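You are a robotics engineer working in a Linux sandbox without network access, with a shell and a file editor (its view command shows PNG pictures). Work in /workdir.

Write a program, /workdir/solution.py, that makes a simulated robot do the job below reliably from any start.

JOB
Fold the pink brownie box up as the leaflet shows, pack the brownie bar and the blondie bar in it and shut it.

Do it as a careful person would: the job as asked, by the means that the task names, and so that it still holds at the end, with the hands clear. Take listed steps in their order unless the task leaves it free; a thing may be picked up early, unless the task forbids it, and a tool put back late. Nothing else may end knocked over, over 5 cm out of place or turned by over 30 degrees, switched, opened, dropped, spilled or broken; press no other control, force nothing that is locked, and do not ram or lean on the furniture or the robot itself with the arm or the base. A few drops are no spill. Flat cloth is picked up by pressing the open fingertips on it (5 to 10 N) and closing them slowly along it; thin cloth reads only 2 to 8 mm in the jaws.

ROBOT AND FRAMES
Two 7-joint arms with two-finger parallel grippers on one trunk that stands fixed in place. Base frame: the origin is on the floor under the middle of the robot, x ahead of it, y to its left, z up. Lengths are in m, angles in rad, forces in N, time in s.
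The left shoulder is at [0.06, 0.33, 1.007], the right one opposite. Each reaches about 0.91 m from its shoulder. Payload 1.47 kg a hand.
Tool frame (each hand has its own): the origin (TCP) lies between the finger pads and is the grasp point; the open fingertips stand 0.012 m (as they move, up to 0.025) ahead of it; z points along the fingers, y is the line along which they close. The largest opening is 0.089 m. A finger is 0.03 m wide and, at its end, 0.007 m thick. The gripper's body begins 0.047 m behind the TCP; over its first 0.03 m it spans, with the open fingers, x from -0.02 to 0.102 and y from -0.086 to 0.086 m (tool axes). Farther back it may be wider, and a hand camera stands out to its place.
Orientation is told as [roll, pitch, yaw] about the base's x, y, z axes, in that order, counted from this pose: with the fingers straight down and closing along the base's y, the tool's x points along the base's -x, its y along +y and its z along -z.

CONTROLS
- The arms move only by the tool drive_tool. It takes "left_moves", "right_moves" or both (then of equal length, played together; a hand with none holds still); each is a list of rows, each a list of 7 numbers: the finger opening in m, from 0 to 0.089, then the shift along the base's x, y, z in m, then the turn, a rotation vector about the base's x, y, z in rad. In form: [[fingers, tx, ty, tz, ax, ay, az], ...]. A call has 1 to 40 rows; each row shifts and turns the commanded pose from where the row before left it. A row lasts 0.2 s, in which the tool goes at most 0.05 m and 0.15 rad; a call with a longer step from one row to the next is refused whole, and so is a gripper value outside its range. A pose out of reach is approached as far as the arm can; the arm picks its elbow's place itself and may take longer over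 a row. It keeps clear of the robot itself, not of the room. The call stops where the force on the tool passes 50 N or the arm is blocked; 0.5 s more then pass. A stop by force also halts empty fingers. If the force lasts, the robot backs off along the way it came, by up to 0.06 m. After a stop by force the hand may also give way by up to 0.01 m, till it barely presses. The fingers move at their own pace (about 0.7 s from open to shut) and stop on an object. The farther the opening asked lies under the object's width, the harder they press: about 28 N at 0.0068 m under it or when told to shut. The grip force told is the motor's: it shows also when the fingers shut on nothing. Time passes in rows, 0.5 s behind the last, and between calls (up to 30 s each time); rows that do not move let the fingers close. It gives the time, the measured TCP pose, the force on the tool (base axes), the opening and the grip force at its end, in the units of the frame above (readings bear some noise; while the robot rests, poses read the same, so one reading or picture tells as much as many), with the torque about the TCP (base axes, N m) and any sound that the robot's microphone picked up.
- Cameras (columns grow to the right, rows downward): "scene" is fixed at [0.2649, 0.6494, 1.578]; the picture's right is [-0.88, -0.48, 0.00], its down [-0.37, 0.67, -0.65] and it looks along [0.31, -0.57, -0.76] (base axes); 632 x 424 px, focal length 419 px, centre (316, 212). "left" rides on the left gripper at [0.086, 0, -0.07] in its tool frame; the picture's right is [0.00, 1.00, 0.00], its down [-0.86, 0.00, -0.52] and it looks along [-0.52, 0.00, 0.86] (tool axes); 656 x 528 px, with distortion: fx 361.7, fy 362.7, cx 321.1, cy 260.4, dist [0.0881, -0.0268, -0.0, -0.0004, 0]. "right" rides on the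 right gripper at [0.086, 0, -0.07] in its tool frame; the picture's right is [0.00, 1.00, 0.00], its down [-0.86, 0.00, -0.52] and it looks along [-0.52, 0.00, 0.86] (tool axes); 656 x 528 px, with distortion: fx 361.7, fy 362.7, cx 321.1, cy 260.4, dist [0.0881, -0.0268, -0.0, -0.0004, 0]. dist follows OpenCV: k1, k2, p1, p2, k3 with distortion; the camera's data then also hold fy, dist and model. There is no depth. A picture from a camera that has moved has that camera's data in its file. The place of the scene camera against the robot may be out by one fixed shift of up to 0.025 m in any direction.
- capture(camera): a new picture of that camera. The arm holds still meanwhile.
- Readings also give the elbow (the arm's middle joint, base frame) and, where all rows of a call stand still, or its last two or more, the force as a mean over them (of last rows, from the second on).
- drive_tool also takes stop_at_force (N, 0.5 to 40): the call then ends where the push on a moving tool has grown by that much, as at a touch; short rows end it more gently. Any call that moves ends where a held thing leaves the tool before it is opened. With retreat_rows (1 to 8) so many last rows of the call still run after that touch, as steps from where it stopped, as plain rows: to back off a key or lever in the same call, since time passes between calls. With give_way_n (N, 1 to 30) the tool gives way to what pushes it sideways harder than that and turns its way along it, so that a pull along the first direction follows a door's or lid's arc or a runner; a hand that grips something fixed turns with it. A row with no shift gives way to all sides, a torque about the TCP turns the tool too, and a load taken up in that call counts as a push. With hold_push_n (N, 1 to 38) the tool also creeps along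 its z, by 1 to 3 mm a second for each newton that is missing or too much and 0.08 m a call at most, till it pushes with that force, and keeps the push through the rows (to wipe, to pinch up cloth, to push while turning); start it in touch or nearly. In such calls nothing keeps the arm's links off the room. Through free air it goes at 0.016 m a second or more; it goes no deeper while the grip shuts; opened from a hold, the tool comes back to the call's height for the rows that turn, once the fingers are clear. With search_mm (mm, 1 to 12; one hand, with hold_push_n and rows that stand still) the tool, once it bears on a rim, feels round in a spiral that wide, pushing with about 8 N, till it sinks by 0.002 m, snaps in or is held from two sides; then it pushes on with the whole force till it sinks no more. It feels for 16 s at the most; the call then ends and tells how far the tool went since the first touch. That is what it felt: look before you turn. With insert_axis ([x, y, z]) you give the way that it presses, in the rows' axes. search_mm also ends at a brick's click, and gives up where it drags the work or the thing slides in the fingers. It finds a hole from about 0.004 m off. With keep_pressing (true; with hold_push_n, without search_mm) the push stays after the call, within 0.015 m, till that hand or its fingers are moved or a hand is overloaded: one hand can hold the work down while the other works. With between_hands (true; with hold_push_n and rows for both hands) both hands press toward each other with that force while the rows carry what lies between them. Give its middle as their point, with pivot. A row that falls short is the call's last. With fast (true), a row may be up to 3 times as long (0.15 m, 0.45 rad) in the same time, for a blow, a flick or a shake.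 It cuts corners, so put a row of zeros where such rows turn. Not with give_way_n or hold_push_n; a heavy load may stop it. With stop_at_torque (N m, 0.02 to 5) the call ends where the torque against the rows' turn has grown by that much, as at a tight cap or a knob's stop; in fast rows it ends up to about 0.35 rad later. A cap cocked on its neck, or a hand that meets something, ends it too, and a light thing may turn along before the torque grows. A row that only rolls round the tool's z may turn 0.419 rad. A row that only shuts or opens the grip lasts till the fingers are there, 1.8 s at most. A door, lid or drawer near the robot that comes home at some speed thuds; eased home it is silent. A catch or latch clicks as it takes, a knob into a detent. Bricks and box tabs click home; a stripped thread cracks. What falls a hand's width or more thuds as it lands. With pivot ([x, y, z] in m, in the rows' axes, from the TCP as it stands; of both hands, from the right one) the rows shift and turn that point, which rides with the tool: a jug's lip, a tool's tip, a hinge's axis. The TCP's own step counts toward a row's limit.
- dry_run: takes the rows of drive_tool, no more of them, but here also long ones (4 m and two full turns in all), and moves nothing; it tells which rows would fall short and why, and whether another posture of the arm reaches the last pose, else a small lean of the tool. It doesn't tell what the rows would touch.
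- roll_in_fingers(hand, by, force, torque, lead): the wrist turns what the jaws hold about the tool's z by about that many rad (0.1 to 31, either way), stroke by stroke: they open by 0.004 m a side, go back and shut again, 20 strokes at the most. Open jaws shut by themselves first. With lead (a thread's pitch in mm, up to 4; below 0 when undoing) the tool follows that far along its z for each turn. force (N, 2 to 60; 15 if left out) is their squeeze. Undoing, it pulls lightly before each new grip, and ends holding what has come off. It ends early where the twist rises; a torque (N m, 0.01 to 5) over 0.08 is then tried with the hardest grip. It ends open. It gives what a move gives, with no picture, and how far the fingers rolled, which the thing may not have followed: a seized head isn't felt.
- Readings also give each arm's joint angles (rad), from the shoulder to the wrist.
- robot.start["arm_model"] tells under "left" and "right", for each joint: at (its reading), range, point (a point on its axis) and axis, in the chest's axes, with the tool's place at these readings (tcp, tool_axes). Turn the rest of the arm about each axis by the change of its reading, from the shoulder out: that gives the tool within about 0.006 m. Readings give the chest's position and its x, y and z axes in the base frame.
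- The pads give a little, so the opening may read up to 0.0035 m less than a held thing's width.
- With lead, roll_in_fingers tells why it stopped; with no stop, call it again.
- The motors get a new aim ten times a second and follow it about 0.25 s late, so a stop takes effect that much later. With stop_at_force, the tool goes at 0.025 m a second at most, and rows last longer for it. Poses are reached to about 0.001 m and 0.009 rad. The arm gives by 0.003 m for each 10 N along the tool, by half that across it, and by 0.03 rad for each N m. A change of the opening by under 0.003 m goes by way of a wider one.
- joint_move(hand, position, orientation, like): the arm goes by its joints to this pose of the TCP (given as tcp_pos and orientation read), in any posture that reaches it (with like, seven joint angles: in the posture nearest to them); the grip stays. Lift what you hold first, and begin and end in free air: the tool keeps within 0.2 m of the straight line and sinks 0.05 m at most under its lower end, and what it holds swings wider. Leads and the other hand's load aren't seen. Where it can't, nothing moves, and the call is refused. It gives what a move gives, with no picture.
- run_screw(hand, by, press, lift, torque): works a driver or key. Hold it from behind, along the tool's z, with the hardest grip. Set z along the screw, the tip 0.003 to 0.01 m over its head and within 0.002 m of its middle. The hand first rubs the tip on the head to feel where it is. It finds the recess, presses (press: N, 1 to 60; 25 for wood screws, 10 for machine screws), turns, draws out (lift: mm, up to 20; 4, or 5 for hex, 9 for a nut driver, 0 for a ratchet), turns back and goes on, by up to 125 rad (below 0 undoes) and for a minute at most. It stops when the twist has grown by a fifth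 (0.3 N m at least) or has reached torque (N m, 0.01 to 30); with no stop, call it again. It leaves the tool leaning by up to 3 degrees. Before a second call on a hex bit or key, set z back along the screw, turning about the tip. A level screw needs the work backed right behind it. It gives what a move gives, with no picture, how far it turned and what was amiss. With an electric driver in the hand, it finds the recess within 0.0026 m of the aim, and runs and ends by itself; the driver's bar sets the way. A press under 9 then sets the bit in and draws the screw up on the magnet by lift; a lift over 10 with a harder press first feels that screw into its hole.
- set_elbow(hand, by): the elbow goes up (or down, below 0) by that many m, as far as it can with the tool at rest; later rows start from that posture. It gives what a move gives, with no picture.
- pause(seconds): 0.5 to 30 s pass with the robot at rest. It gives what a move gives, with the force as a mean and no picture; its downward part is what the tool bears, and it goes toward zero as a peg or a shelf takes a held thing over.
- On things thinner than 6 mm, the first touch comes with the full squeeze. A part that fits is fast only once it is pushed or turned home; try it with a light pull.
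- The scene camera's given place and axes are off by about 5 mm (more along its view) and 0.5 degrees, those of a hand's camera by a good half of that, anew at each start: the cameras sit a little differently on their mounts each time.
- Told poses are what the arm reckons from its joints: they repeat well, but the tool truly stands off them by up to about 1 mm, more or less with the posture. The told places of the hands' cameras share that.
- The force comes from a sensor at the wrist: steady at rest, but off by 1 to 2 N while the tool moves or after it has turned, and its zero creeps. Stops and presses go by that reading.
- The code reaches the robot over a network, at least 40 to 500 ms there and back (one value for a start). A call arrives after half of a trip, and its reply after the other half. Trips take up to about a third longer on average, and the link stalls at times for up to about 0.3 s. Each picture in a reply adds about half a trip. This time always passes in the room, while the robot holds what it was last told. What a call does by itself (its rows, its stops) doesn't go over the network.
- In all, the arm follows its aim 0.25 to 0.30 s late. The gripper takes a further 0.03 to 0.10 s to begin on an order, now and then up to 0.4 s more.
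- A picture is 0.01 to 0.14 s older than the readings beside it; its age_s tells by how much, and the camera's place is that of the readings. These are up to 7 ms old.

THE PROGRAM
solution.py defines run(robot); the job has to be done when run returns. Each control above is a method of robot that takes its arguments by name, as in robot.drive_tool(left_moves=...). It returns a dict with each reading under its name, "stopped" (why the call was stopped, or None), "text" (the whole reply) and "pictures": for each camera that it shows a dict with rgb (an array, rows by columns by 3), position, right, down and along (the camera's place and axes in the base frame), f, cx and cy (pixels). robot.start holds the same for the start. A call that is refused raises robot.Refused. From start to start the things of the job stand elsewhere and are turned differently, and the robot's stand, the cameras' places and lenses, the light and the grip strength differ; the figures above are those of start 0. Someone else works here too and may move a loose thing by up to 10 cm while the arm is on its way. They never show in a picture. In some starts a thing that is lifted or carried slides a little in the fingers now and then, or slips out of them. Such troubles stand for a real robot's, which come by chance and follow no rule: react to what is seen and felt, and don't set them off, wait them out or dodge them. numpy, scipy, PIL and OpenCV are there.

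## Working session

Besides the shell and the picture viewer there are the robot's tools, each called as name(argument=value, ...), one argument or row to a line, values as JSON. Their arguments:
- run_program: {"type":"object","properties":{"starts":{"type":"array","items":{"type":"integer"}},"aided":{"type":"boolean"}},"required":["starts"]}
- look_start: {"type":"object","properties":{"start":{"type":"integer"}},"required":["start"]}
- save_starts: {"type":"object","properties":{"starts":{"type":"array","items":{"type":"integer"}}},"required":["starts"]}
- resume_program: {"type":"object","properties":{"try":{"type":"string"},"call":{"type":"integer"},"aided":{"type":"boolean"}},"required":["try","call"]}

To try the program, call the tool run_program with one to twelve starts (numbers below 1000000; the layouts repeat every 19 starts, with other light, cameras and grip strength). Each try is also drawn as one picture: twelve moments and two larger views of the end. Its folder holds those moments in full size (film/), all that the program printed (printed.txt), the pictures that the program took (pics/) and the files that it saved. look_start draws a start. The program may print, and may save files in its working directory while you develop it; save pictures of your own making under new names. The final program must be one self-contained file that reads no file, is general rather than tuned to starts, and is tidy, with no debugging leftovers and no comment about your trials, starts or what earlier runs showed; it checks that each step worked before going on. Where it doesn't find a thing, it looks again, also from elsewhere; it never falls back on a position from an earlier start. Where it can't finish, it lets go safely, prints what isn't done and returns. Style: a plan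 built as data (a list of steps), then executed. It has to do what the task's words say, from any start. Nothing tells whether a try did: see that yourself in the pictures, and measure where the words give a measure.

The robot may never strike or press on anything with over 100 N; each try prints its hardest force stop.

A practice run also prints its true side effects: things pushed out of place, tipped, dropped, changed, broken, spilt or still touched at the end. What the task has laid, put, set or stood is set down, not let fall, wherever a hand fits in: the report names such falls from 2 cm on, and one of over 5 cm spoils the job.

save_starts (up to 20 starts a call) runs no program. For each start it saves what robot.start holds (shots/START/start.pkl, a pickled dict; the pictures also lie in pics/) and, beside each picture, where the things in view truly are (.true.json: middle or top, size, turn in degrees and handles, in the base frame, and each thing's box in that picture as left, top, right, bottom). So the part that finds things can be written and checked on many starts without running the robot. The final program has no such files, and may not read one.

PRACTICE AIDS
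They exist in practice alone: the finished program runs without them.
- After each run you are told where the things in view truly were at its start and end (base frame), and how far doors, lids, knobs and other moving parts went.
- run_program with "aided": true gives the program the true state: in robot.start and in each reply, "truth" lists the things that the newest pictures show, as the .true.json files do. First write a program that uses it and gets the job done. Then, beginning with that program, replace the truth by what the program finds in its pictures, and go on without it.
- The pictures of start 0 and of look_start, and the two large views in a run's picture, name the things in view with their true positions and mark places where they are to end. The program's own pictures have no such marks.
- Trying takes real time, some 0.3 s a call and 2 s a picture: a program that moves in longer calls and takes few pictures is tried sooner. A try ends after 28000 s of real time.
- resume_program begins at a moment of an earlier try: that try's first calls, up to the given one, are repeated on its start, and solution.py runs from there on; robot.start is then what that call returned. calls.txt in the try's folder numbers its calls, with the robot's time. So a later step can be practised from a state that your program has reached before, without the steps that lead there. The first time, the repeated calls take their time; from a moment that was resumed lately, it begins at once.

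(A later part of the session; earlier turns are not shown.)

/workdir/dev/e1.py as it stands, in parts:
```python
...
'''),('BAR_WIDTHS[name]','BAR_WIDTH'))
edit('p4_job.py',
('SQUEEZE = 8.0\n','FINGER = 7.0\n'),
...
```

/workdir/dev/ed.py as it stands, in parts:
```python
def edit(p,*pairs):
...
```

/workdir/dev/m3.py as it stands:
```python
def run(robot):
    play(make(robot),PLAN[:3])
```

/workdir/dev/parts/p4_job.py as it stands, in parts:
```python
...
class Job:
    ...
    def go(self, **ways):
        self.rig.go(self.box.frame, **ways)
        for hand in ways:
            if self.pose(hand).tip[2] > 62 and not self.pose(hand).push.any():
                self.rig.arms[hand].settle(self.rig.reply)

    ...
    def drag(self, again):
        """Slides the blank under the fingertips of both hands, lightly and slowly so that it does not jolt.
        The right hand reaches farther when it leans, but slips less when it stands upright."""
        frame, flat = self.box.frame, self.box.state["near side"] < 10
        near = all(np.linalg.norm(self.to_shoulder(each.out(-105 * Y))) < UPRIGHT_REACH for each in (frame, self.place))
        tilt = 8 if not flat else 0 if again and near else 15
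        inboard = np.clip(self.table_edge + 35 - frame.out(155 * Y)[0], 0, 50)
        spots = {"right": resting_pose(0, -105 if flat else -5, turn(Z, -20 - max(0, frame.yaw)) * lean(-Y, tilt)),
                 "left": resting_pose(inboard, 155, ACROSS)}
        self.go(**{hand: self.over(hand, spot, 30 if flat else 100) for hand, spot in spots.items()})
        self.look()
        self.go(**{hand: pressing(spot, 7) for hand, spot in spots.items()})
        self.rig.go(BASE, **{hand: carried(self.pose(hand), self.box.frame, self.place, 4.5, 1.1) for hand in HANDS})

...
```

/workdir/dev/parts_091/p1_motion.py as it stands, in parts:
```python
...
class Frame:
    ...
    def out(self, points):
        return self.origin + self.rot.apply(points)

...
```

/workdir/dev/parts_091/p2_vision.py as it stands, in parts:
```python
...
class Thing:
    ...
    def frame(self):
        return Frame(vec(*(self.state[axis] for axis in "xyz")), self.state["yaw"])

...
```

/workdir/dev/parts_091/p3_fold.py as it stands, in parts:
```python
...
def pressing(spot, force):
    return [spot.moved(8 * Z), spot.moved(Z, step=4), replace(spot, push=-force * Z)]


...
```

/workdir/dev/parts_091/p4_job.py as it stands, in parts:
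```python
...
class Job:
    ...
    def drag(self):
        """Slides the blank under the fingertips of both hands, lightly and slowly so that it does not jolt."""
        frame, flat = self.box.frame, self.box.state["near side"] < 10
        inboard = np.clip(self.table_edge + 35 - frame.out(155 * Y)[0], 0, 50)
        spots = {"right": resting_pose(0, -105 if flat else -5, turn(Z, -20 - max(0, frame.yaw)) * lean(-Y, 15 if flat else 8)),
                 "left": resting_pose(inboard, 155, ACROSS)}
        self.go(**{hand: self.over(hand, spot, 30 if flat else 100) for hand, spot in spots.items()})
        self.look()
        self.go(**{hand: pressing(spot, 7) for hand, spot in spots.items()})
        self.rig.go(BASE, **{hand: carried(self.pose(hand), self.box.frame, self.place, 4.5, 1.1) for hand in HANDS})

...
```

run_program(
  starts=[128,137,147,120],
)

```text
start 128: the program ran to its end; ended at 238 s after 172 calls; force stops 0; side effects: bake box is still touched; picture: runs/094_start128/film.png
truly, at the start (base frame, m): pink brownie box middle [0.543, 0.181, 0.785], turned 39.0 degrees; brownie bar middle [0.497, -0.11, 0.8], turned -81.0 degrees; pink brownie box inside top [0.542, 0.182, 0.787], turned 39.0 degrees; blondie bar middle [0.586, -0.095, 0.8], turned -81.0 degrees; pink brownie box left back ear middle [0.399, 0.199, 0.785], turned to 0.0 degrees (shut 90.0, open 0.0); pink brownie box left lid wing middle [0.341, 0.286, 0.785], turned to 0.0 degrees (shut 90.0, open 0.0); pink brownie box back wall middle [0.477, 0.263, 0.785], turned to -0.0 degrees (shut 90.0, open 0.0); pink brownie box lid middle [0.413, 0.341, 0.785], turned to -0.0 degrees (shut 90.0, open 0.0); serving slab middle [0.541, -0.102, 0.787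], turned -81.0 degrees; pink brownie box left side middle [0.465, 0.117, 0.785], turned to 0.0 degrees (shut 90.0, open 0.0); pink brownie box left front ear middle [0.533, 0.034, 0.785], turned to -0.0 degrees (shut 90.0, open 0.0); pink brownie box lid flap middle [0.353, 0.415, 0.785], turned to 0.0 degrees (shut 90.0, open 0.0); pink brownie box right back ear middle [0.555, 0.326, 0.785], turned to 0.0 degrees (shut 90.0, open 0.0); pink brownie box right lid wing middle [0.481, 0.4, 0.785], turned to 0.0 degrees (shut 90.0, open 0.0); pink brownie box right side middle [0.621, 0.245, 0.785], turned to -0.0 degrees (shut 90.0, open 0.0); pink brownie box front wall middle [0.61, 0.099, 0.785], turned to -0.0 degrees (shut 90.0, open 0.0)
truly, at the end (base frame, m): pink brownie box middle [0.504, 0.186, 0.785], turned -3.0 degrees; brownie bar middle [0.497, -0.11, 0.8], turned -81.0 degrees; pink brownie box inside top [0.504, 0.188, 0.787], turned -3.0 degrees; blondie bar middle [0.586, -0.095, 0.8], turned -81.0 degrees; pink brownie box left side middle [0.423, 0.19, 0.809], turned to 78.5 degrees (shut 90.0, open 0.0); pink brownie box right side middle [0.605, 0.181, 0.785], turned to 0.1 degrees (shut 90.0, open 0.0); pink brownie box front wall middle [0.499, 0.081, 0.785], turned to 0.0 degrees (shut 90.0, open 0.0); pink brownie box right front ear middle [0.599, 0.074, 0.785], turned to 0.0 degrees (shut 90.0, open 0.0); pink brownie box wall top middle [0.498, 0.053, 0.785], turned to 0.2 degrees (shut 90.0, open 0.0); pink brownie box left back ear middle [0.428, 0.296, 0.808], turned to -0.8 degrees (shut 90.0, open 0.0); pink brownie box inner wall middle [0.496, 0.026, 0.785], turned to -0.0 degrees (shut 90.0, open 0.0); pink brownie box left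 front ear middle [0.417, 0.083, 0.809], turned to -0.8 degrees (shut 90.0, open 0.0); pink brownie box back wall middle [0.509, 0.292, 0.785], turned to 0.1 degrees (shut 90.0, open 0.0); pink brownie box right back ear middle [0.61, 0.287, 0.785], turned to 0.1 degrees (shut 90.0, open 0.0); pink brownie box left lid wing middle [0.424, 0.4, 0.785], turned to 0.1 degrees (shut 90.0, open 0.0); pink brownie box lid middle [0.514, 0.392, 0.785], turned to -0.1 degrees (shut 90.0, open 0.0)
truly, parts that move: pink brownie box left back ear turns from 90 (shut) to 0 (open) degrees: 0 at the start, -0.8 to 0.1 on the way, -0.8 at the end; pink brownie box left lid wing turns from 90 (shut) to 0 (open) degrees: 0 at the start, 0 to 0.2 on the way, 0.1 at the end; pink brownie box back wall turns from 90 (shut) to 0 (open) degrees: -0 at the start, -0.1 to 0.1 on the way, 0.1 at the end; pink brownie box lid turns from 90 (shut) to 0 (open) degrees: -0 at the start, -0.1 to 0.1 on the way, -0.1 at the end; pink brownie box left side turns from 90 (shut) to 0 (open) degrees: 0 at the start, 0 to 134.6 on the way, 78.5 at the end; pink brownie box left front ear turns from 90 (shut) to 0 (open) degrees: -0 at the start, -0.8 to -0 on the way, -0.8 at the end; pink brownie box lid flap turns from 90 (shut) to 0 (open) degrees: 0 at the start, 0 to 0 on the way, 0 at the end; pink brownie box right back ear turns from 90 (shut) to 0 (open) degrees: 0 at the start, 0 to 0.1 on the way, 0.1 at the end
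slide the blank to where both hands reach it: the box does not slide into place
done

start 137: the program ran to its end; ended at 127 s after 58 calls; force stops 0; side effects: bake box is still touched; picture: runs/094_start137/film.png
truly, at the start (base frame, m): pink brownie box middle [0.489, 0.17, 0.785], turned 35.0 degrees; brownie bar middle [0.477, -0.096, 0.8], turned -85.0 degrees; pink brownie box inside top [0.488, 0.171, 0.787], turned 35.0 degrees; blondie bar middle [0.567, -0.088, 0.8], turned -85.0 degrees; pink brownie box back wall middle [0.429, 0.256, 0.785], turned to -0.0 degrees (shut 90.0, open 0.0); pink brownie box right back ear middle [0.511, 0.313, 0.785], turned to 0.0 degrees (shut 90.0, open 0.0); pink brownie box lid middle [0.371, 0.339, 0.785], turned to -0.0 degrees (shut 90.0, open 0.0); pink brownie box left back ear middle [0.346, 0.198, 0.785], turned to 0.0 degrees (shut 90.0, open 0.0); pink brownie box right lid wing middle [0.443, 0.393, 0.785], turned to 0.0 degrees (shut 90.0, open 0.0); pink brownie box right side middle [0.572, 0.227, 0.785], turned to -0.0 degrees (shut 90.0, open 0.0); pink brownie box left lid wing middle [0.295, 0.289, 0.785], turned to 0.0 degrees (shut 90.0, open 0.0); pink brownie box left side middle [0.407, 0.112, 0.785], turned to 0.0 degrees (shut 90.0, open 0.0); serving slab middle [0.522, -0.092, 0.787], turned -85.0 degrees; pink brownie box lid flap middle [0.316, 0.417, 0.785], turned to 0.0 degrees (shut 90.0, open 0.0); pink brownie box front wall middle [0.55, 0.083, 0.785], turned to -0.0 degrees (shut 90.0, open 0.0); pink brownie box right front ear middle [0.633, 0.139, 0.785], turned to -0.0 degrees (shut 90.0, open 0.0)
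truly, at the end (base frame, m): pink brownie box middle [0.498, 0.196, 0.785], turned -5.0 degrees; brownie bar middle [0.477, -0.096, 0.8], turned -85.0 degrees; pink brownie box inside top [0.498, 0.198, 0.787], turned -5.0 degrees; blondie bar middle [0.567, -0.088, 0.8], turned -85.0 degrees; pink brownie box left side middle [0.417, 0.203, 0.809], turned to 77.7 degrees (shut 90.0, open 0.0); pink brownie box front wall middle [0.489, 0.091, 0.785], turned to 0.0 degrees (shut 90.0, open 0.0); pink brownie box right side middle [0.598, 0.188, 0.785], turned to 0.1 degrees (shut 90.0, open 0.0); pink brownie box right front ear middle [0.589, 0.081, 0.785], turned to 0.0 degrees (shut 90.0, open 0.0); pink brownie box wall top middle [0.487, 0.064, 0.785], turned to 0.3 degrees (shut 90.0, open 0.0); pink brownie box left back ear middle [0.425, 0.308, 0.808], turned to 0.0 degrees (shut 90.0, open 0.0); pink brownie box inner wall middle [0.485, 0.037, 0.785], turned to -0.0 degrees (shut 90.0, open 0.0); pink brownie box left front ear middle [0.408, 0.096, 0.809], turned to 0.0 degrees (shut 90.0, open 0.0); pink brownie box back wall middle [0.506, 0.302, 0.785], turned to 0.1 degrees (shut 90.0, open 0.0); pink brownie box right back ear middle [0.607, 0.293, 0.785], turned to 0.1 degrees (shut 90.0, open 0.0); pink brownie box lid middle [0.515, 0.402, 0.785], turned to -0.1 degrees (shut 90.0, open 0.0); serving slab middle [0.522, -0.092, 0.787], turned -85.0 degrees
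truly, parts that move: pink brownie box back wall turns from 90 (shut) to 0 (open) degrees: -0 at the start, -0 to 0.1 on the way, 0.1 at the end; pink brownie box right back ear turns from 90 (shut) to 0 (open) degrees: 0 at the start, 0 to 0.1 on the way, 0.1 at the end; pink brownie box lid turns from 90 (shut) to 0 (open) degrees: -0 at the start, -0.1 to 0.1 on the way, -0.1 at the end; pink brownie box left back ear turns from 90 (shut) to 0 (open) degrees: 0 at the start, 0 to 0.1 on the way, 0 at the end; pink brownie box right lid wing turns from 90 (shut) to 0 (open) degrees: 0 at the start, 0 to 0.2 on the way, 0.2 at the end; pink brownie box right side turns from 90 (shut) to 0 (open) degrees: -0 at the start, -0 to 0.1 on the way, 0.1 at the end; pink brownie box left lid wing turns from 90 (shut) to 0 (open) degrees: 0 at the start, 0 to 0.2 on the way, 0.2 at the end; pink brownie box left side turns from 90 (shut) to 0 (open) degrees: 0 at the start, 0 to 132.8 on the way, 77.7 at the end
done

start 147: the program ran to its end; ended at 135 s after 68 calls; force stops 0; side effects: bake box is still touched; picture: runs/094_start147/film.png
truly, at the start (base frame, m): pink brownie box middle [0.543, 0.181, 0.785], turned 39.0 degrees; brownie bar middle [0.497, -0.11, 0.8], turned -81.0 degrees; pink brownie box inside top [0.542, 0.182, 0.787], turned 39.0 degrees; blondie bar middle [0.586, -0.095, 0.8], turned -81.0 degrees; pink brownie box left back ear middle [0.399, 0.199, 0.785], turned to 0.0 degrees (shut 90.0, open 0.0); pink brownie box left lid wing middle [0.341, 0.286, 0.785], turned to 0.0 degrees (shut 90.0, open 0.0); pink brownie box back wall middle [0.477, 0.263, 0.785], turned to -0.0 degrees (shut 90.0, open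 0.0); pink brownie box lid middle [0.413, 0.341, 0.785], turned to -0.0 degrees (shut 90.0, open 0.0); serving slab middle [0.541, -0.102, 0.787], turned -81.0 degrees; pink brownie box left side middle [0.465, 0.117, 0.785], turned to 0.0 degrees (shut 90.0, open 0.0); pink brownie box left front ear middle [0.533, 0.034, 0.785], turned to -0.0 degrees (shut 90.0, open 0.0); pink brownie box right back ear middle [0.555, 0.326, 0.785], turned to 0.0 degrees (shut 90.0, open 0.0); pink brownie box right lid wing middle [0.481, 0.4, 0.785], turned to 0.0 degrees (shut 90.0, open 0.0); pink brownie box lid flap middle [0.353, 0.415, 0.785], turned to 0.0 degrees (shut 90.0, open 0.0); pink brownie box right side middle [0.621, 0.245, 0.785], turned to -0.0 degrees (shut 90.0, open 0.0); pink brownie box front wall middle [0.61, 0.099, 0.785], turned to -0.0 degrees (shut 90.0, open 0.0)
truly, at the end (base frame, m): pink brownie box middle [0.501, 0.184, 0.785], turned -4.0 degrees; pink brownie box inside top [0.501, 0.186, 0.787], turned -4.0 degrees; blondie bar middle [0.586, -0.095, 0.8], turned -81.0 degrees; pink brownie box right side middle [0.601, 0.177, 0.785], turned to 0.1 degrees (shut 90.0, open 0.0); pink brownie box left side middle [0.42, 0.189, 0.809], turned to 79.0 degrees (shut 90.0, open 0.0); pink brownie box front wall middle [0.494, 0.078, 0.785], turned to 0.0 degrees (shut 90.0, open 0.0); pink brownie box right front ear middle [0.594, 0.07, 0.785], turned to 0.0 degrees (shut 90.0, open 0.0); pink brownie box wall top middle [0.492, 0.051, 0.785], turned to 0.2 degrees (shut 90.0, open 0.0); pink brownie box left back ear middle [0.426, 0.294, 0.808], turned to -1.4 degrees (shut 90.0, open 0.0); pink brownie box inner wall middle [0.49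, 0.024, 0.785], turned to -0.0 degrees (shut 90.0, open 0.0); pink brownie box left front ear middle [0.412, 0.082, 0.809], turned to -1.4 degrees (shut 90.0, open 0.0); pink brownie box back wall middle [0.508, 0.289, 0.785], turned to 0.1 degrees (shut 90.0, open 0.0); pink brownie box right back ear middle [0.608, 0.282, 0.785], turned to 0.1 degrees (shut 90.0, open 0.0); pink brownie box left lid wing middle [0.425, 0.399, 0.785], turned to 0.3 degrees (shut 90.0, open 0.0); pink brownie box lid middle [0.515, 0.39, 0.785], turned to -0.1 degrees (shut 90.0, open 0.0); serving slab middle [0.541, -0.102, 0.787], turned -81.0 degrees
truly, parts that move: pink brownie box left back ear turns from 90 (shut) to 0 (open) degrees: 0 at the start, -1.5 to 0.1 on the way, -1.4 at the end; pink brownie box left lid wing turns from 90 (shut) to 0 (open) degrees: 0 at the start, 0 to 0.3 on the way, 0.3 at the end; pink brownie box back wall turns from 90 (shut) to 0 (open) degrees: -0 at the start, -0.1 to 0.1 on the way, 0.1 at the end; pink brownie box lid turns from 90 (shut) to 0 (open) degrees: -0 at the start, -0.1 to 0.1 on the way, -0.1 at the end; pink brownie box left side turns from 90 (shut) to 0 (open) degrees: 0 at the start, 0 to 135.1 on the way, 79 at the end; pink brownie box left front ear turns from 90 (shut) to 0 (open) degrees: -0 at the start, -1.5 to -0 on the way, -1.4 at the end; pink brownie box right back ear turns from 90 (shut) to 0 (open) degrees: 0 at the start, 0 to 0.1 on the way, 0.1 at the end; pink brownie box right lid wing turns from 90 (shut) to 0 (open) degrees: 0 at the start, 0 to 0.2 on the way, 0.2 at the end
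done

start 120: the program ran to its end; ended at 110 s after 55 calls; force stops 0; side effects: bake box is still touched; picture: runs/094_start120/film.png
truly, at the start (base frame, m): pink brownie box middle [0.65, 0.122, 0.785], turned 11.0 degrees; brownie bar middle [0.602, -0.159, 0.8], turned -93.0 degrees; pink brownie box inside top [0.649, 0.124, 0.787], turned 11.0 degrees; blondie bar middle [0.692, -0.163, 0.8], turned -93.0 degrees; pink brownie box left back ear middle [0.531, 0.206, 0.785], turned to 0.0 degrees (shut 90.0, open 0.0); pink brownie box left side middle [0.551, 0.103, 0.785], turned to -0.0 degrees (shut 90.0, open 0.0); pink brownie box left lid wing middle [0.52, 0.31, 0.785], turned to 0.0 degrees (shut 90.0, open 0.0); pink brownie box back wall middle [0.629, 0.226, 0.785], turned to -0.0 degrees (shut 90.0, open 0.0); serving slab middle [0.647, -0.161, 0.787], turned -93.0 degrees; pink brownie box lid middle [0.61, 0.325, 0.785], turned to 0.0 degrees (shut 90.0, open 0.0); pink brownie box left front ear middle [0.572, -0.003, 0.785], turned to -0.0 degrees (shut 90.0, open 0.0); pink brownie box lid flap middle [0.591, 0.419, 0.785], turned to 0.0 degrees (shut 90.0, open 0.0); pink brownie box front wall middle [0.67, 0.018, 0.785], turned to -0.0 degrees (shut 90.0, open 0.0); pink brownie box inner wall middle [0.68, -0.035, 0.785], turned to 0.0 degrees (shut 90.0, open 0.0); pink brownie box right back ear middle [0.728, 0.245, 0.785], turned to 0.0 degrees (shut 90.0, open 0.0); pink brownie box wall top middle [0.675, -0.009, 0.785], turned to -0.0 degrees (shut 90.0, open 0.0)
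truly, at the end (base frame, m): pink brownie box middle [0.494, 0.149, 0.785], turned -8.0 degrees; brownie bar middle [0.602, -0.159, 0.8], turned -93.0 degrees; pink brownie box inside top [0.494, 0.151, 0.787], turned -8.0 degrees; blondie bar middle [0.692, -0.163, 0.8], turned -93.0 degrees; pink brownie box right side middle [0.594, 0.136, 0.785], turned to 0.1 degrees (shut 90.0, open 0.0); pink brownie box left side middle [0.414, 0.16, 0.809], turned to 79.5 degrees (shut 90.0, open 0.0); pink brownie box front wall middle [0.48, 0.044, 0.785], turned to 0.0 degrees (shut 90.0, open 0.0); pink brownie box right front ear middle [0.58, 0.029, 0.785], turned to 0.0 degrees (shut 90.0, open 0.0); pink brownie box wall top middle [0.477, 0.017, 0.785], turned to 0.3 degrees (shut 90.0, open 0.0); pink brownie box left back ear middle [0.427, 0.264, 0.808], turned to -1.2 degrees (shut 90.0, open 0.0); pink brownie box inner wall middle [0.473, -0.01, 0.785], turned to -0.0 degrees (shut 90.0, open 0.0); pink brownie box left front ear middle [0.399, 0.053, 0.809], turned to -1.2 degrees (shut 90.0, open 0.0); pink brownie box back wall middle [0.508, 0.254, 0.785], turned to 0.1 degrees (shut 90.0, open 0.0); pink brownie box right back ear middle [0.608, 0.24, 0.785], turned to 0.1 degrees (shut 90.0, open 0.0); pink brownie box lid middle [0.521, 0.353, 0.785], turned to -0.1 degrees (shut 90.0, open 0.0); pink brownie box right lid wing middle [0.612, 0.344, 0.785], turned to 0.2 degrees (shut 90.0, open 0.0)
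truly, parts that move: pink brownie box left back ear turns from 90 (shut) to 0 (open) degrees: 0 at the start, -2.8 to 0.1 on the way, -1.2 at the end; pink brownie box left side turns from 90 (shut) to 0 (open) degrees: -0 at the start, -0 to 135.9 on the way, 79.5 at the end; pink brownie box left lid wing turns from 90 (shut) to 0 (open) degrees: 0 at the start, 0 to 0.3 on the way, 0.3 at the end; pink brownie box back wall turns from 90 (shut) to 0 (open) degrees: -0 at the start, -0 to 0.1 on the way, 0.1 at the end; pink brownie box lid turns from 90 (shut) to 0 (open) degrees: 0 at the start, -0.1 to 0.1 on the way, -0.1 at the end; pink brownie box left front ear turns from 90 (shut) to 0 (open) degrees: -0 at the start, -2.9 to -0 on the way, -1.2 at the end; pink brownie box lid flap turns from 90 (shut) to 0 (open) degrees: 0 at the start, 0 to 0 on the way, 0 at the end; pink brownie box front wall turns from 90 (shut) to 0 (open) degrees: -0 at the start, -0 to -0 on the way, 0 at the end
done
```

```bash
cd /workdir; cp dev/solution_093.py solution.py; cd runs; for d in 094_start*; do echo $d; sed -n '/STEP 1 /,/STEP 2 /p' $d/log.txt | cut -c1-130 | grep -v rise; grep " hold " $d/log.txt | cut -c1-130; done
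```

```text
094_start120
STEP 1 slide the blank to where both hands reach it
51 #24 drag l[-0 155.4 30.1]g0 F[0 0 -0] r[0.3 -104.5 30.8]g0 F[-0 1 0]
  SEE at[651.7 122.5 783.9]11.4 {}  [(143, 147), (143, 147)]
54 #27 drag l[0.2 154.2 2.5]g0 F[-0 0 7] r[0.6 -105.2 4.8]g0 F[-0 -0 8]
65 #29 drag l[-109.1 209 2.7]g0 F[3 0 6] r[-203.9 -35.3 4.7]g0 F[3 -2 9]
  SEE at[508.3 147.3 783.9]-5.2 {}  [(272, 274), (271, 274)]
70 #33 drag l[1 155.4 29.6]g0 F[0 -0 -0] r[-0.6 -105.9 29.8]g0 F[0 -0 0]
  SEE at[508.4 147.3 783.9]-5.1 {}  [(153, 157), (153, 157)]
73 #36 drag l[0.5 155.1 2.6]g0 F[-1 0 8] r[-0.8 -105.4 4]g0 F[-2 -2 11]
75 #37 drag l[-9.3 155.5 2.5]g0 F[3 1 7] r[-23.1 -104.5 4.1]g0 F[3 -2 9]
  SEE at[494.5 149.3 783.9]-6.8 {}  [(254, 257), (254, 257)]
STEP 2 fold the near side up
82 #42 hold r[34.5 -22.3 25.7]g0 F[-0 0 0]
85 #45 hold r[34.5 -22.1 5]g0 F[-1 -1 28]
094_start128
STEP 1 slide the blank to where both hands reach it
43 #21 drag l[0.2 155.3 29.9]g0 F[-0 1 1] r[-0 -105.3 29.6]g0 F[0 1 -0]
  SEE at[544.5 178.2 783.9]38.8 {}  [(156, 159), (156, 159)]
46 #24 drag l[0.2 155.5 2.6]g0 F[0 2 8] r[-0.3 -105.4 3]g0 F[1 1 6]
56 #26 drag l[79.1 143.7 2.6]g0 F[-4 6 12] r[-123.4 -25.2 3.5]g0 F[2 -1 7]
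  SEE at[524.5 182.2 783.9]8.2 {}  [(27, 229), (280, 284)]
60 #30 drag l[0 155.5 30.1]g0 F[-2 1 1] r[-0.5 -104.6 30]g0 F[0 1 1]
  SEE at[524.8 181.4 783.9]8.2 {}  [(157, 162), (157, 162)]
63 #33 drag l[-0.3 156 2.4]g0 F[-4 1 11] r[-0.9 -104.8 2.4]g0 F[-2 -0 8]
67 #34 drag l[8.3 158.3 2.5]g0 F[-5 1 10] r[-67.1 -91.9 2.7]g0 F[3 0 7]
  SEE at[518.3 183.2 783.9]3.7 {}  [(32, 206), (265, 270)]
72 #38 drag l[-0.6 155.2 29.8]g0 F[-2 1 1] r[-0.7 -105.4 31.1]g0 F[0 1 0]
  SEE at[518.3 183.  783.9]3.6 {}  [(160, 164), (160, 164)]
74 #41 drag l[0.1 155.1 2.7]g0 F[-2 0 10] r[-1.1 -105.5 2.5]g0 F[-1 -0 7]
78 #42 drag l[1.9 155.8 2.6]g0 F[-4 1 11] r[-51.9 -99.8 2.6]g0 F[3 0 6]
  SEE at[516.9 183.6 783.9]3.1 {}  [(36, 210), (264, 270)]
82 #46 drag l[-0.1 155.5 29.2]g0 F[-1 1 2] r[0.9 -103.8 30.5]g0 F[-0 1 0]
  SEE at[516.9 183.7 783.9]3.1 {}  [(160, 163), (160, 163)]
84 #49 drag l[-0.5 155 2.6]g0 F[-4 -0 10] r[0.5 -105 2.8]g0 F[-0 0 8]
88 #50 drag l[2.6 155.7 2.7]g0 F[-5 2 11] r[-47.1 -100.7 2.8]g0 F[3 -0 8]
  SEE at[514.5 183.9 783.9]1.7 {}  [(52, 201), (258, 267)]
93 #54 drag l[0.1 155.1 29.4]g0 F[-1 0 1] r[0.5 -105.1 30.4]g0 F[-0 0 0]
  SEE at[514.3 184.2 783.9]1.8 {}  [(160, 163), (160, 163)]
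95 #57 drag l[0.4 155.4 2.6]g0 F[-1 1 10] r[-0.3 -104.9 2.5]g0 F[-2 -1 8]
98 #58 drag l[1.9 155.1 2.5]g0 F[-4 1 11] r[-43.5 -102.6 2.5]g0 F[3 1 6]
  SEE at[513.1 183.7 783.9]1.1 {}  [(53, 199), (255, 266)]
102 #62 drag l[0.4 155.2 29.1]g0 F[-2 0 2] r[-0.5 -105 29.8]g0 F[-0 1 -0]
  SEE at[513.1 184.1 783.9]1.2 {}  [(159, 162), (159, 162)]
104 #65 drag l[0.4 155.3 2.6]g0 F[-2 -0 10] r[-0.6 -105.2 2.7]g0 F[-2 -0 8]
107 #66 drag l[2.2 154.8 2.5]g0 F[-2 1 10] r[-41.7 -102.6 2.6]g0 F[3 0 6]
  SEE at[511.4 183.5 783.9]0.2 {}  [(49, 194), (255, 264)]
TROUBLE  the box does not slide into place
110 #70 let_go l[1.7 154.9 108.8]g0 F[-2 0 2]
112 #71 let_go r[-41.2 -101.7 109.8]g0 F[-0 1 -0]
114 #73 park r[-20.4 -129.8 170.4]g60 F[-0 1 -0]
117 #75 park l[0.7 170.1 224.8]g60 F[-1 0 1]
  SEE at[511.4 183.5 783.9]0.3 {}  [(285, 287), (285, 287)]
120 #78 drag l[1 154.9 29.5]g0 F[-1 0 2] r[-0.8 -105.1 30.4]g0 F[-1 1 -0]
  SEE at[511.  183.4 783.9]0.3 {}  [(157, 163), (157, 163)]
122 #81 drag l[0.4 154.7 2.6]g0 F[-2 -0 9] r[-0.7 -105.3 3.2]g0 F[-2 -0 6]
125 #82 drag l[1.8 155.5 2.4]g0 F[-4 0 10] r[-38 -102.3 3.7]g0 F[2 0 5]
  SEE at[509.9 183.9 783.9]-0.3 {}  [(263, 273), (265, 274)]
130 #86 drag l[0.4 155.4 29.2]g0 F[-2 0 1] r[-0.1 -105.1 30.5]g0 F[-1 1 -0]
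  SEE at[510.1 184.3 783.9]-0.2 {}  [(160, 164), (160, 164)]
133 #89 drag l[0.5 155.8 2.8]g0 F[-4 0 11] r[-0.4 -105.1 2.6]g0 F[-1 0 6]
136 #90 drag l[1.2 154.8 2.6]g0 F[-2 1 10] r[-35.5 -103.9 2.6]g0 F[3 0 6]
  SEE at[508.3 183.4 783.9]-0.8 {}  [(247, 259), (248, 260)]
140 #94 drag l[0.3 155.2 28.7]g0 F[-2 1 2] r[0 -104.7 30]g0 F[-0 0 -1]
  SEE at[508.3 183.6 783.9]-0.8 {}  [(159, 163), (159, 163)]
142 #97 drag l[0.8 154.6 2.5]g0 F[-2 -1 10] r[0.1 -105.1 2.6]g0 F[1 1 6]
144 #98 drag l[2 154.9 2.5]g0 F[-2 1 10] r[-32.4 -104 2.7]g0 F[3 1 6]
  SEE at[507.4 183.8 783.9]-1.5 {}  [(251, 260), (251, 261)]
149 #102 drag l[0.6 155 29.1]g0 F[-2 0 2] r[0.1 -105.4 30.2]g0 F[-0 1 -0]
  SEE at[507.1 184.3 783.9]-1.4 {}  [(157, 160), (157, 160)]
151 #105 drag l[0.5 155.1 2.7]g0 F[-2 1 10] r[0.7 -105.8 2.6]g0 F[-0 -0 7]
153 #106 drag l[1 155 2.5]g0 F[-3 2 10] r[-29.3 -104.9 2.7]g0 F[3 2 7]
  SEE at[505.4 183.9 783.9]-2.1 {}  [(245, 257), (245, 257)]
158 #110 drag l[0.4 155.5 29.3]g0 F[-2 0 2] r[0.4 -104.6 29.8]g0 F[-0 1 0]
  SEE at[505.2 184.3 783.9]-2.0 {}  [(158, 162), (158, 162)]
160 #113 drag l[0.8 155.1 2.6]g0 F[-3 1 12] r[-0.4 -105.3 2.5]g0 F[-2 -0 8]
163 #114 drag l[1.8 154.4 2.6]g0 F[-4 1 13] r[-26.1 -104.8 2.6]g0 F[3 2 7]
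  SEE at[504.6 183.9 783.9]-2.3 {}  [(243, 255), (243, 255)]
167 #118 drag l[0.6 154.6 28.2]g0 F[-1 0 2] r[0.6 -105.6 30.2]g0 F[-0 0 -0]
  SEE at[504.5 183.9 783.9]-2.3 {}  [(157, 164), (157, 164)]
169 #121 drag l[0.9 154.9 2.7]g0 F[-3 1 12] r[-0.1 -105.6 3.1]g0 F[-0 1 6]
171 #122 drag l[1.5 154.9 2.7]g0 F[-3 0 12] r[-25.4 -104.7 3.2]g0 F[3 1 6]
  SEE at[504.1 183.8 783.9]-2.4 {}  [(267, 281), (268, 281)]
175 #126 drag l[-0.1 155.2 28.5]g0 F[-2 0 1] r[0.1 -105 30.2]g0 F[-0 0 0]
  SEE at[504.4 184.2 783.9]-2.3 {}  [(159, 162), (159, 162)]
177 #129 drag l[-0.2 154.6 2.7]g0 F[-4 1 13] r[-0.1 -105.4 2.4]g0 F[-1 -0 8]
179 #130 drag l[1.3 154.4 2.6]g0 F[-3 1 13] r[-24.4 -105.1 2.8]g0 F[3 1 7]
  SEE at[504.2 183.9 783.9]-2.4 {}  [(245, 258), (245, 258)]
184 #134 drag l[-0.1 155 28.3]g0 F[-2 1 1] r[0.2 -104.9 29.9]g0 F[-0 1 -0]
  SEE at[504.3 184.1 783.9]-2.3 {}  [(157, 161), (157, 161)]
186 #137 drag l[-0.2 154.9 2.6]g0 F[-5 0 13] r[0.1 -105.1 2.7]g0 F[-0 0 8]
188 #138 drag l[0.7 154.6 2.6]g0 F[-3 0 13] r[-23.9 -104.8 2.8]g0 F[3 1 7]
  SEE at[504.1 183.6 783.9]-2.4 {}  [(248, 254), (247, 254)]
192 #142 drag l[0.1 154.3 27.8]g0 F[-2 1 1] r[-0.4 -104.8 28.8]g0 F[-0 1 -0]
  SEE at[504.2 183.9 783.9]-2.4 {}  [(158, 162), (158, 162)]
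194 #145 drag l[0.4 154.6 2.5]g0 F[-2 1 11] r[-0.9 -105.4 2.4]g0 F[-2 -0 8]
196 #146 drag l[1.3 154.5 2.7]g0 F[-3 1 12] r[-24 -104.5 2.4]g0 F[3 1 7]
  SEE at[503.5 183.6 783.9]-2.6 {}  [(244, 255), (244, 255)]
200 #150 drag l[-0.3 154.5 27.8]g0 F[-2 -0 1] r[0.3 -104.8 28.9]g0 F[-0 1 -0]
  SEE at[503.5 183.9 783.9]-2.5 {}  [(157, 159), (157, 159)]
203 #153 drag l[-0.6 154.3 2.4]g0 F[-3 1 12] r[-0.3 -105 2.6]g0 F[-2 -1 9]
205 #154 drag l[0.8 154.1 2.6]g0 F[-5 1 13] r[-22.1 -104.7 2.8]g0 F[4 1 8]
  SEE at[503.  183.8 783.9]-2.7 {}  [(244, 256), (244, 256)]
STEP 2 fold the near side up
212 #159 hold r[35.3 -22.2 24.1]g0 F[-0 0 -1]
214 #162 hold r[35.2 -21.9 3.2]g0 F[-1 -2 26]
094_start137
STEP 1 slide the blank to where both hands reach it
50 #20 drag l[-0.2 155.7 30.2]g0 F[-0 -0 0] r[0.4 -104.6 29.1]g0 F[1 -0 -1]
  SEE at[488.1 167.9 784.3]34.7 {}  [(161, 162), (161, 162)]
54 #23 drag l[0.2 155.3 2.5]g0 F[0 1 8] r[-0.2 -105 2.9]g0 F[1 -0 6]
62 #24 drag l[130.8 131.4 2.5]g0 F[-4 3 11] r[-57.2 -51.2 2.6]g0 F[2 -4 6]
  SEE at[498.9 192.8 784.3]0.8 {}  [(268, 275), (269, 276)]
68 #28 drag l[-0.6 154.6 30.1]g0 F[-0 -0 0] r[0.4 -105.1 30.3]g0 F[0 -0 0]
  SEE at[498.8 192.6 784.3]0.7 {}  [(160, 163), (160, 163)]
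72 #31 drag l[0 155.4 2.7]g0 F[-0 -0 7] r[0 -105.2 2.3]g0 F[1 0 6]
74 #32 drag l[14.3 155.6 2.4]g0 F[-5 -0 9] r[-25.1 -102.1 2.2]g0 F[3 -0 6]
  SEE at[497.4 193.3 784.3]-3.8 {}  [(249, 262), (249, 262)]
80 #36 drag l[-0.3 155 29.4]g0 F[-0 -0 1] r[0.2 -105 30.2]g0 F[0 0 0]
  SEE at[497.8 193.8 784.3]-3.9 {}  [(159, 162), (159, 162)]
83 #39 drag l[-0.3 154.8 2.5]g0 F[-2 -1 9] r[-0.1 -105.1 2.2]g0 F[1 0 6]
85 #40 drag l[2 154.9 2.4]g0 F[-5 -1 11] r[-14 -104.9 2.3]g0 F[4 -1 6]
  SEE at[496.6 193.5 784.3]-4.7 {}  [(253, 259), (252, 259)]
STEP 2 fold the near side up
95 #45 hold r[34 -21.8 25.5]g0 F[1 0 0]
99 #48 hold r[34.5 -21.6 3.2]g0 F[0 -1 25]
094_start147
STEP 1 slide the blank to where both hands reach it
49 #21 drag l[0 154.8 29.7]g0 F[-1 1 0] r[-0 -106.2 30]g0 F[0 -1 1]
  SEE at[546.  180.4 784.3]39.3 {}  [(155, 158), (155, 158)]
52 #24 drag l[0 155.6 2.6]g0 F[-2 2 8] r[-0.4 -105.4 3]g0 F[1 0 6]
62 #26 drag l[77.9 141.6 2.5]g0 F[-3 6 11] r[-127.6 -24.8 3.1]g0 F[0 -3 8]
  SEE at[525.3 181.7 784.3]6.5 {}  [(28, 222), (276, 285)]
69 #30 drag l[0.5 155.5 29.4]g0 F[-2 1 0] r[-0.6 -104.9 29.4]g0 F[0 -0 0]
  SEE at[525.  182.9 784.3]6.3 {}  [(154, 157), (154, 157)]
72 #33 drag l[0.2 155.6 2.5]g0 F[-2 1 7] r[-0.1 -105.1 2.5]g0 F[-2 -1 9]
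76 #34 drag l[3 157 2.4]g0 F[-4 2 8] r[-63 -96.2 2.4]g0 F[3 -2 7]
  SEE at[513.2 182.9 784.3]1.2 {}  [(43, 184), (260, 262)]
81 #38 drag l[0 155.1 28.9]g0 F[-2 0 0] r[0.5 -104.6 29.1]g0 F[1 -0 -0]
  SEE at[513.  183.3 784.3]1.1 {}  [(157, 160), (157, 160)]
84 #41 drag l[-0.1 155.6 2.3]g0 F[-2 1 7] r[0.2 -104.6 2.4]g0 F[-0 0 8]
87 #42 drag l[1 155.5 2.4]g0 F[-3 1 8] r[-39 -102.7 2.3]g0 F[5 -0 7]
  SEE at[504.6 183.5 784.3]-2.1 {}  [(249, 250), (249, 250)]
93 #46 drag l[-0.3 155.5 29.4]g0 F[-2 0 0] r[1.2 -105.1 29.8]g0 F[0 0 0]
  SEE at[504.6 183.8 784.3]-2.1 {}  [(158, 162), (158, 162)]
96 #49 drag l[-0.9 155.3 2.5]g0 F[-2 1 8] r[0.5 -104.5 2.5]g0 F[-0 0 8]
98 #50 drag l[0.8 155.6 2.5]g0 F[-5 1 10] r[-24.3 -104.9 2.6]g0 F[5 -2 7]
  SEE at[501.7 183.5 784.3]-3.3 {}  [(249, 252), (249, 252)]
STEP 2 fold the near side up
106 #55 hold r[35.2 -21.7 25]g0 F[-0 -0 0]
110 #58 hold r[34.8 -21.5 3.1]g0 F[-0 -1 26]
```

```bash
cd /workdir/dev; cp parts_091/p4_job.py parts/p4_job.py; cat ../runs/090_*/printed.txt; cat > /tmp/e.py <<'E'
from ed import edit
edit('p4_job.py',
('''        """Slides the blank under the fingertips of both hands, lightly and slowly so that it does not jolt."""
''','''        """Slides the blank under the fingertips of both hands, lightly and slowly so that it does not jolt.
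        The hand with the longer way presses harder, so that the blank can turn about the other."""
'''),
('''        self.go(**{hand: pressing(spot, 7) for hand, spot in spots.items()})
''','''        ways = {hand: np.linalg.norm(self.place.out(spot.tip) - frame.out(spot.tip)) for hand, spot in spots.items()}
        self.go(**{hand: pressing(spot, 2 + 10 * ways[hand] / sum(ways.values())) for hand, spot in spots.items()})
'''))
E
python3 - < /tmp/e.py; printf 'def run(robot):\n    play(make(robot),PLAN[:2])\n' > m3.py; python3 mk.py m3.py
```

```text
4.5 20 . 27 . 22 . 29 . 24 S7 (left h 181 . 3
4.5 12 . 22 . 16 . 23 . 15 . 24 . 16
9 7 . 22 . 27 S8 (left h 103 . 21 . 19 . 28
4.5 7 . 16 . 27 . 15 . 25 . 15 . 24
4.5 12 S16 (left  89 . 16 . 23 . 16 . 28 . 15
9 7 S3 (left h 178 . 3 . 25 . 31 S5 (left h 122 . 17
4.5 7 . 15 . 26 . 19 . 24 . 17 . 25
4.5 20 S34 (left  9 S36 (right 8 S6 (right  140 . 2 S7 (left h 126 . 2
4.5 12 . 21 . 22 . 24 . 20 . 24 S39 (left  11
9 7 . 11 . 30 . 12 . 31 . 12 . 25
4.5 7 . 16 . 18 . 19 . 27 . 18 . 25
4.5 12 . 20 S30 (left  53 . 15 . 18 S9 (right  132 . 3
9 7 S13 (left  50 . 29 . 12 . 36 . 11 . 33
4.5 7 . 15 . 12 . 20 . 28 . 17 . 23
```

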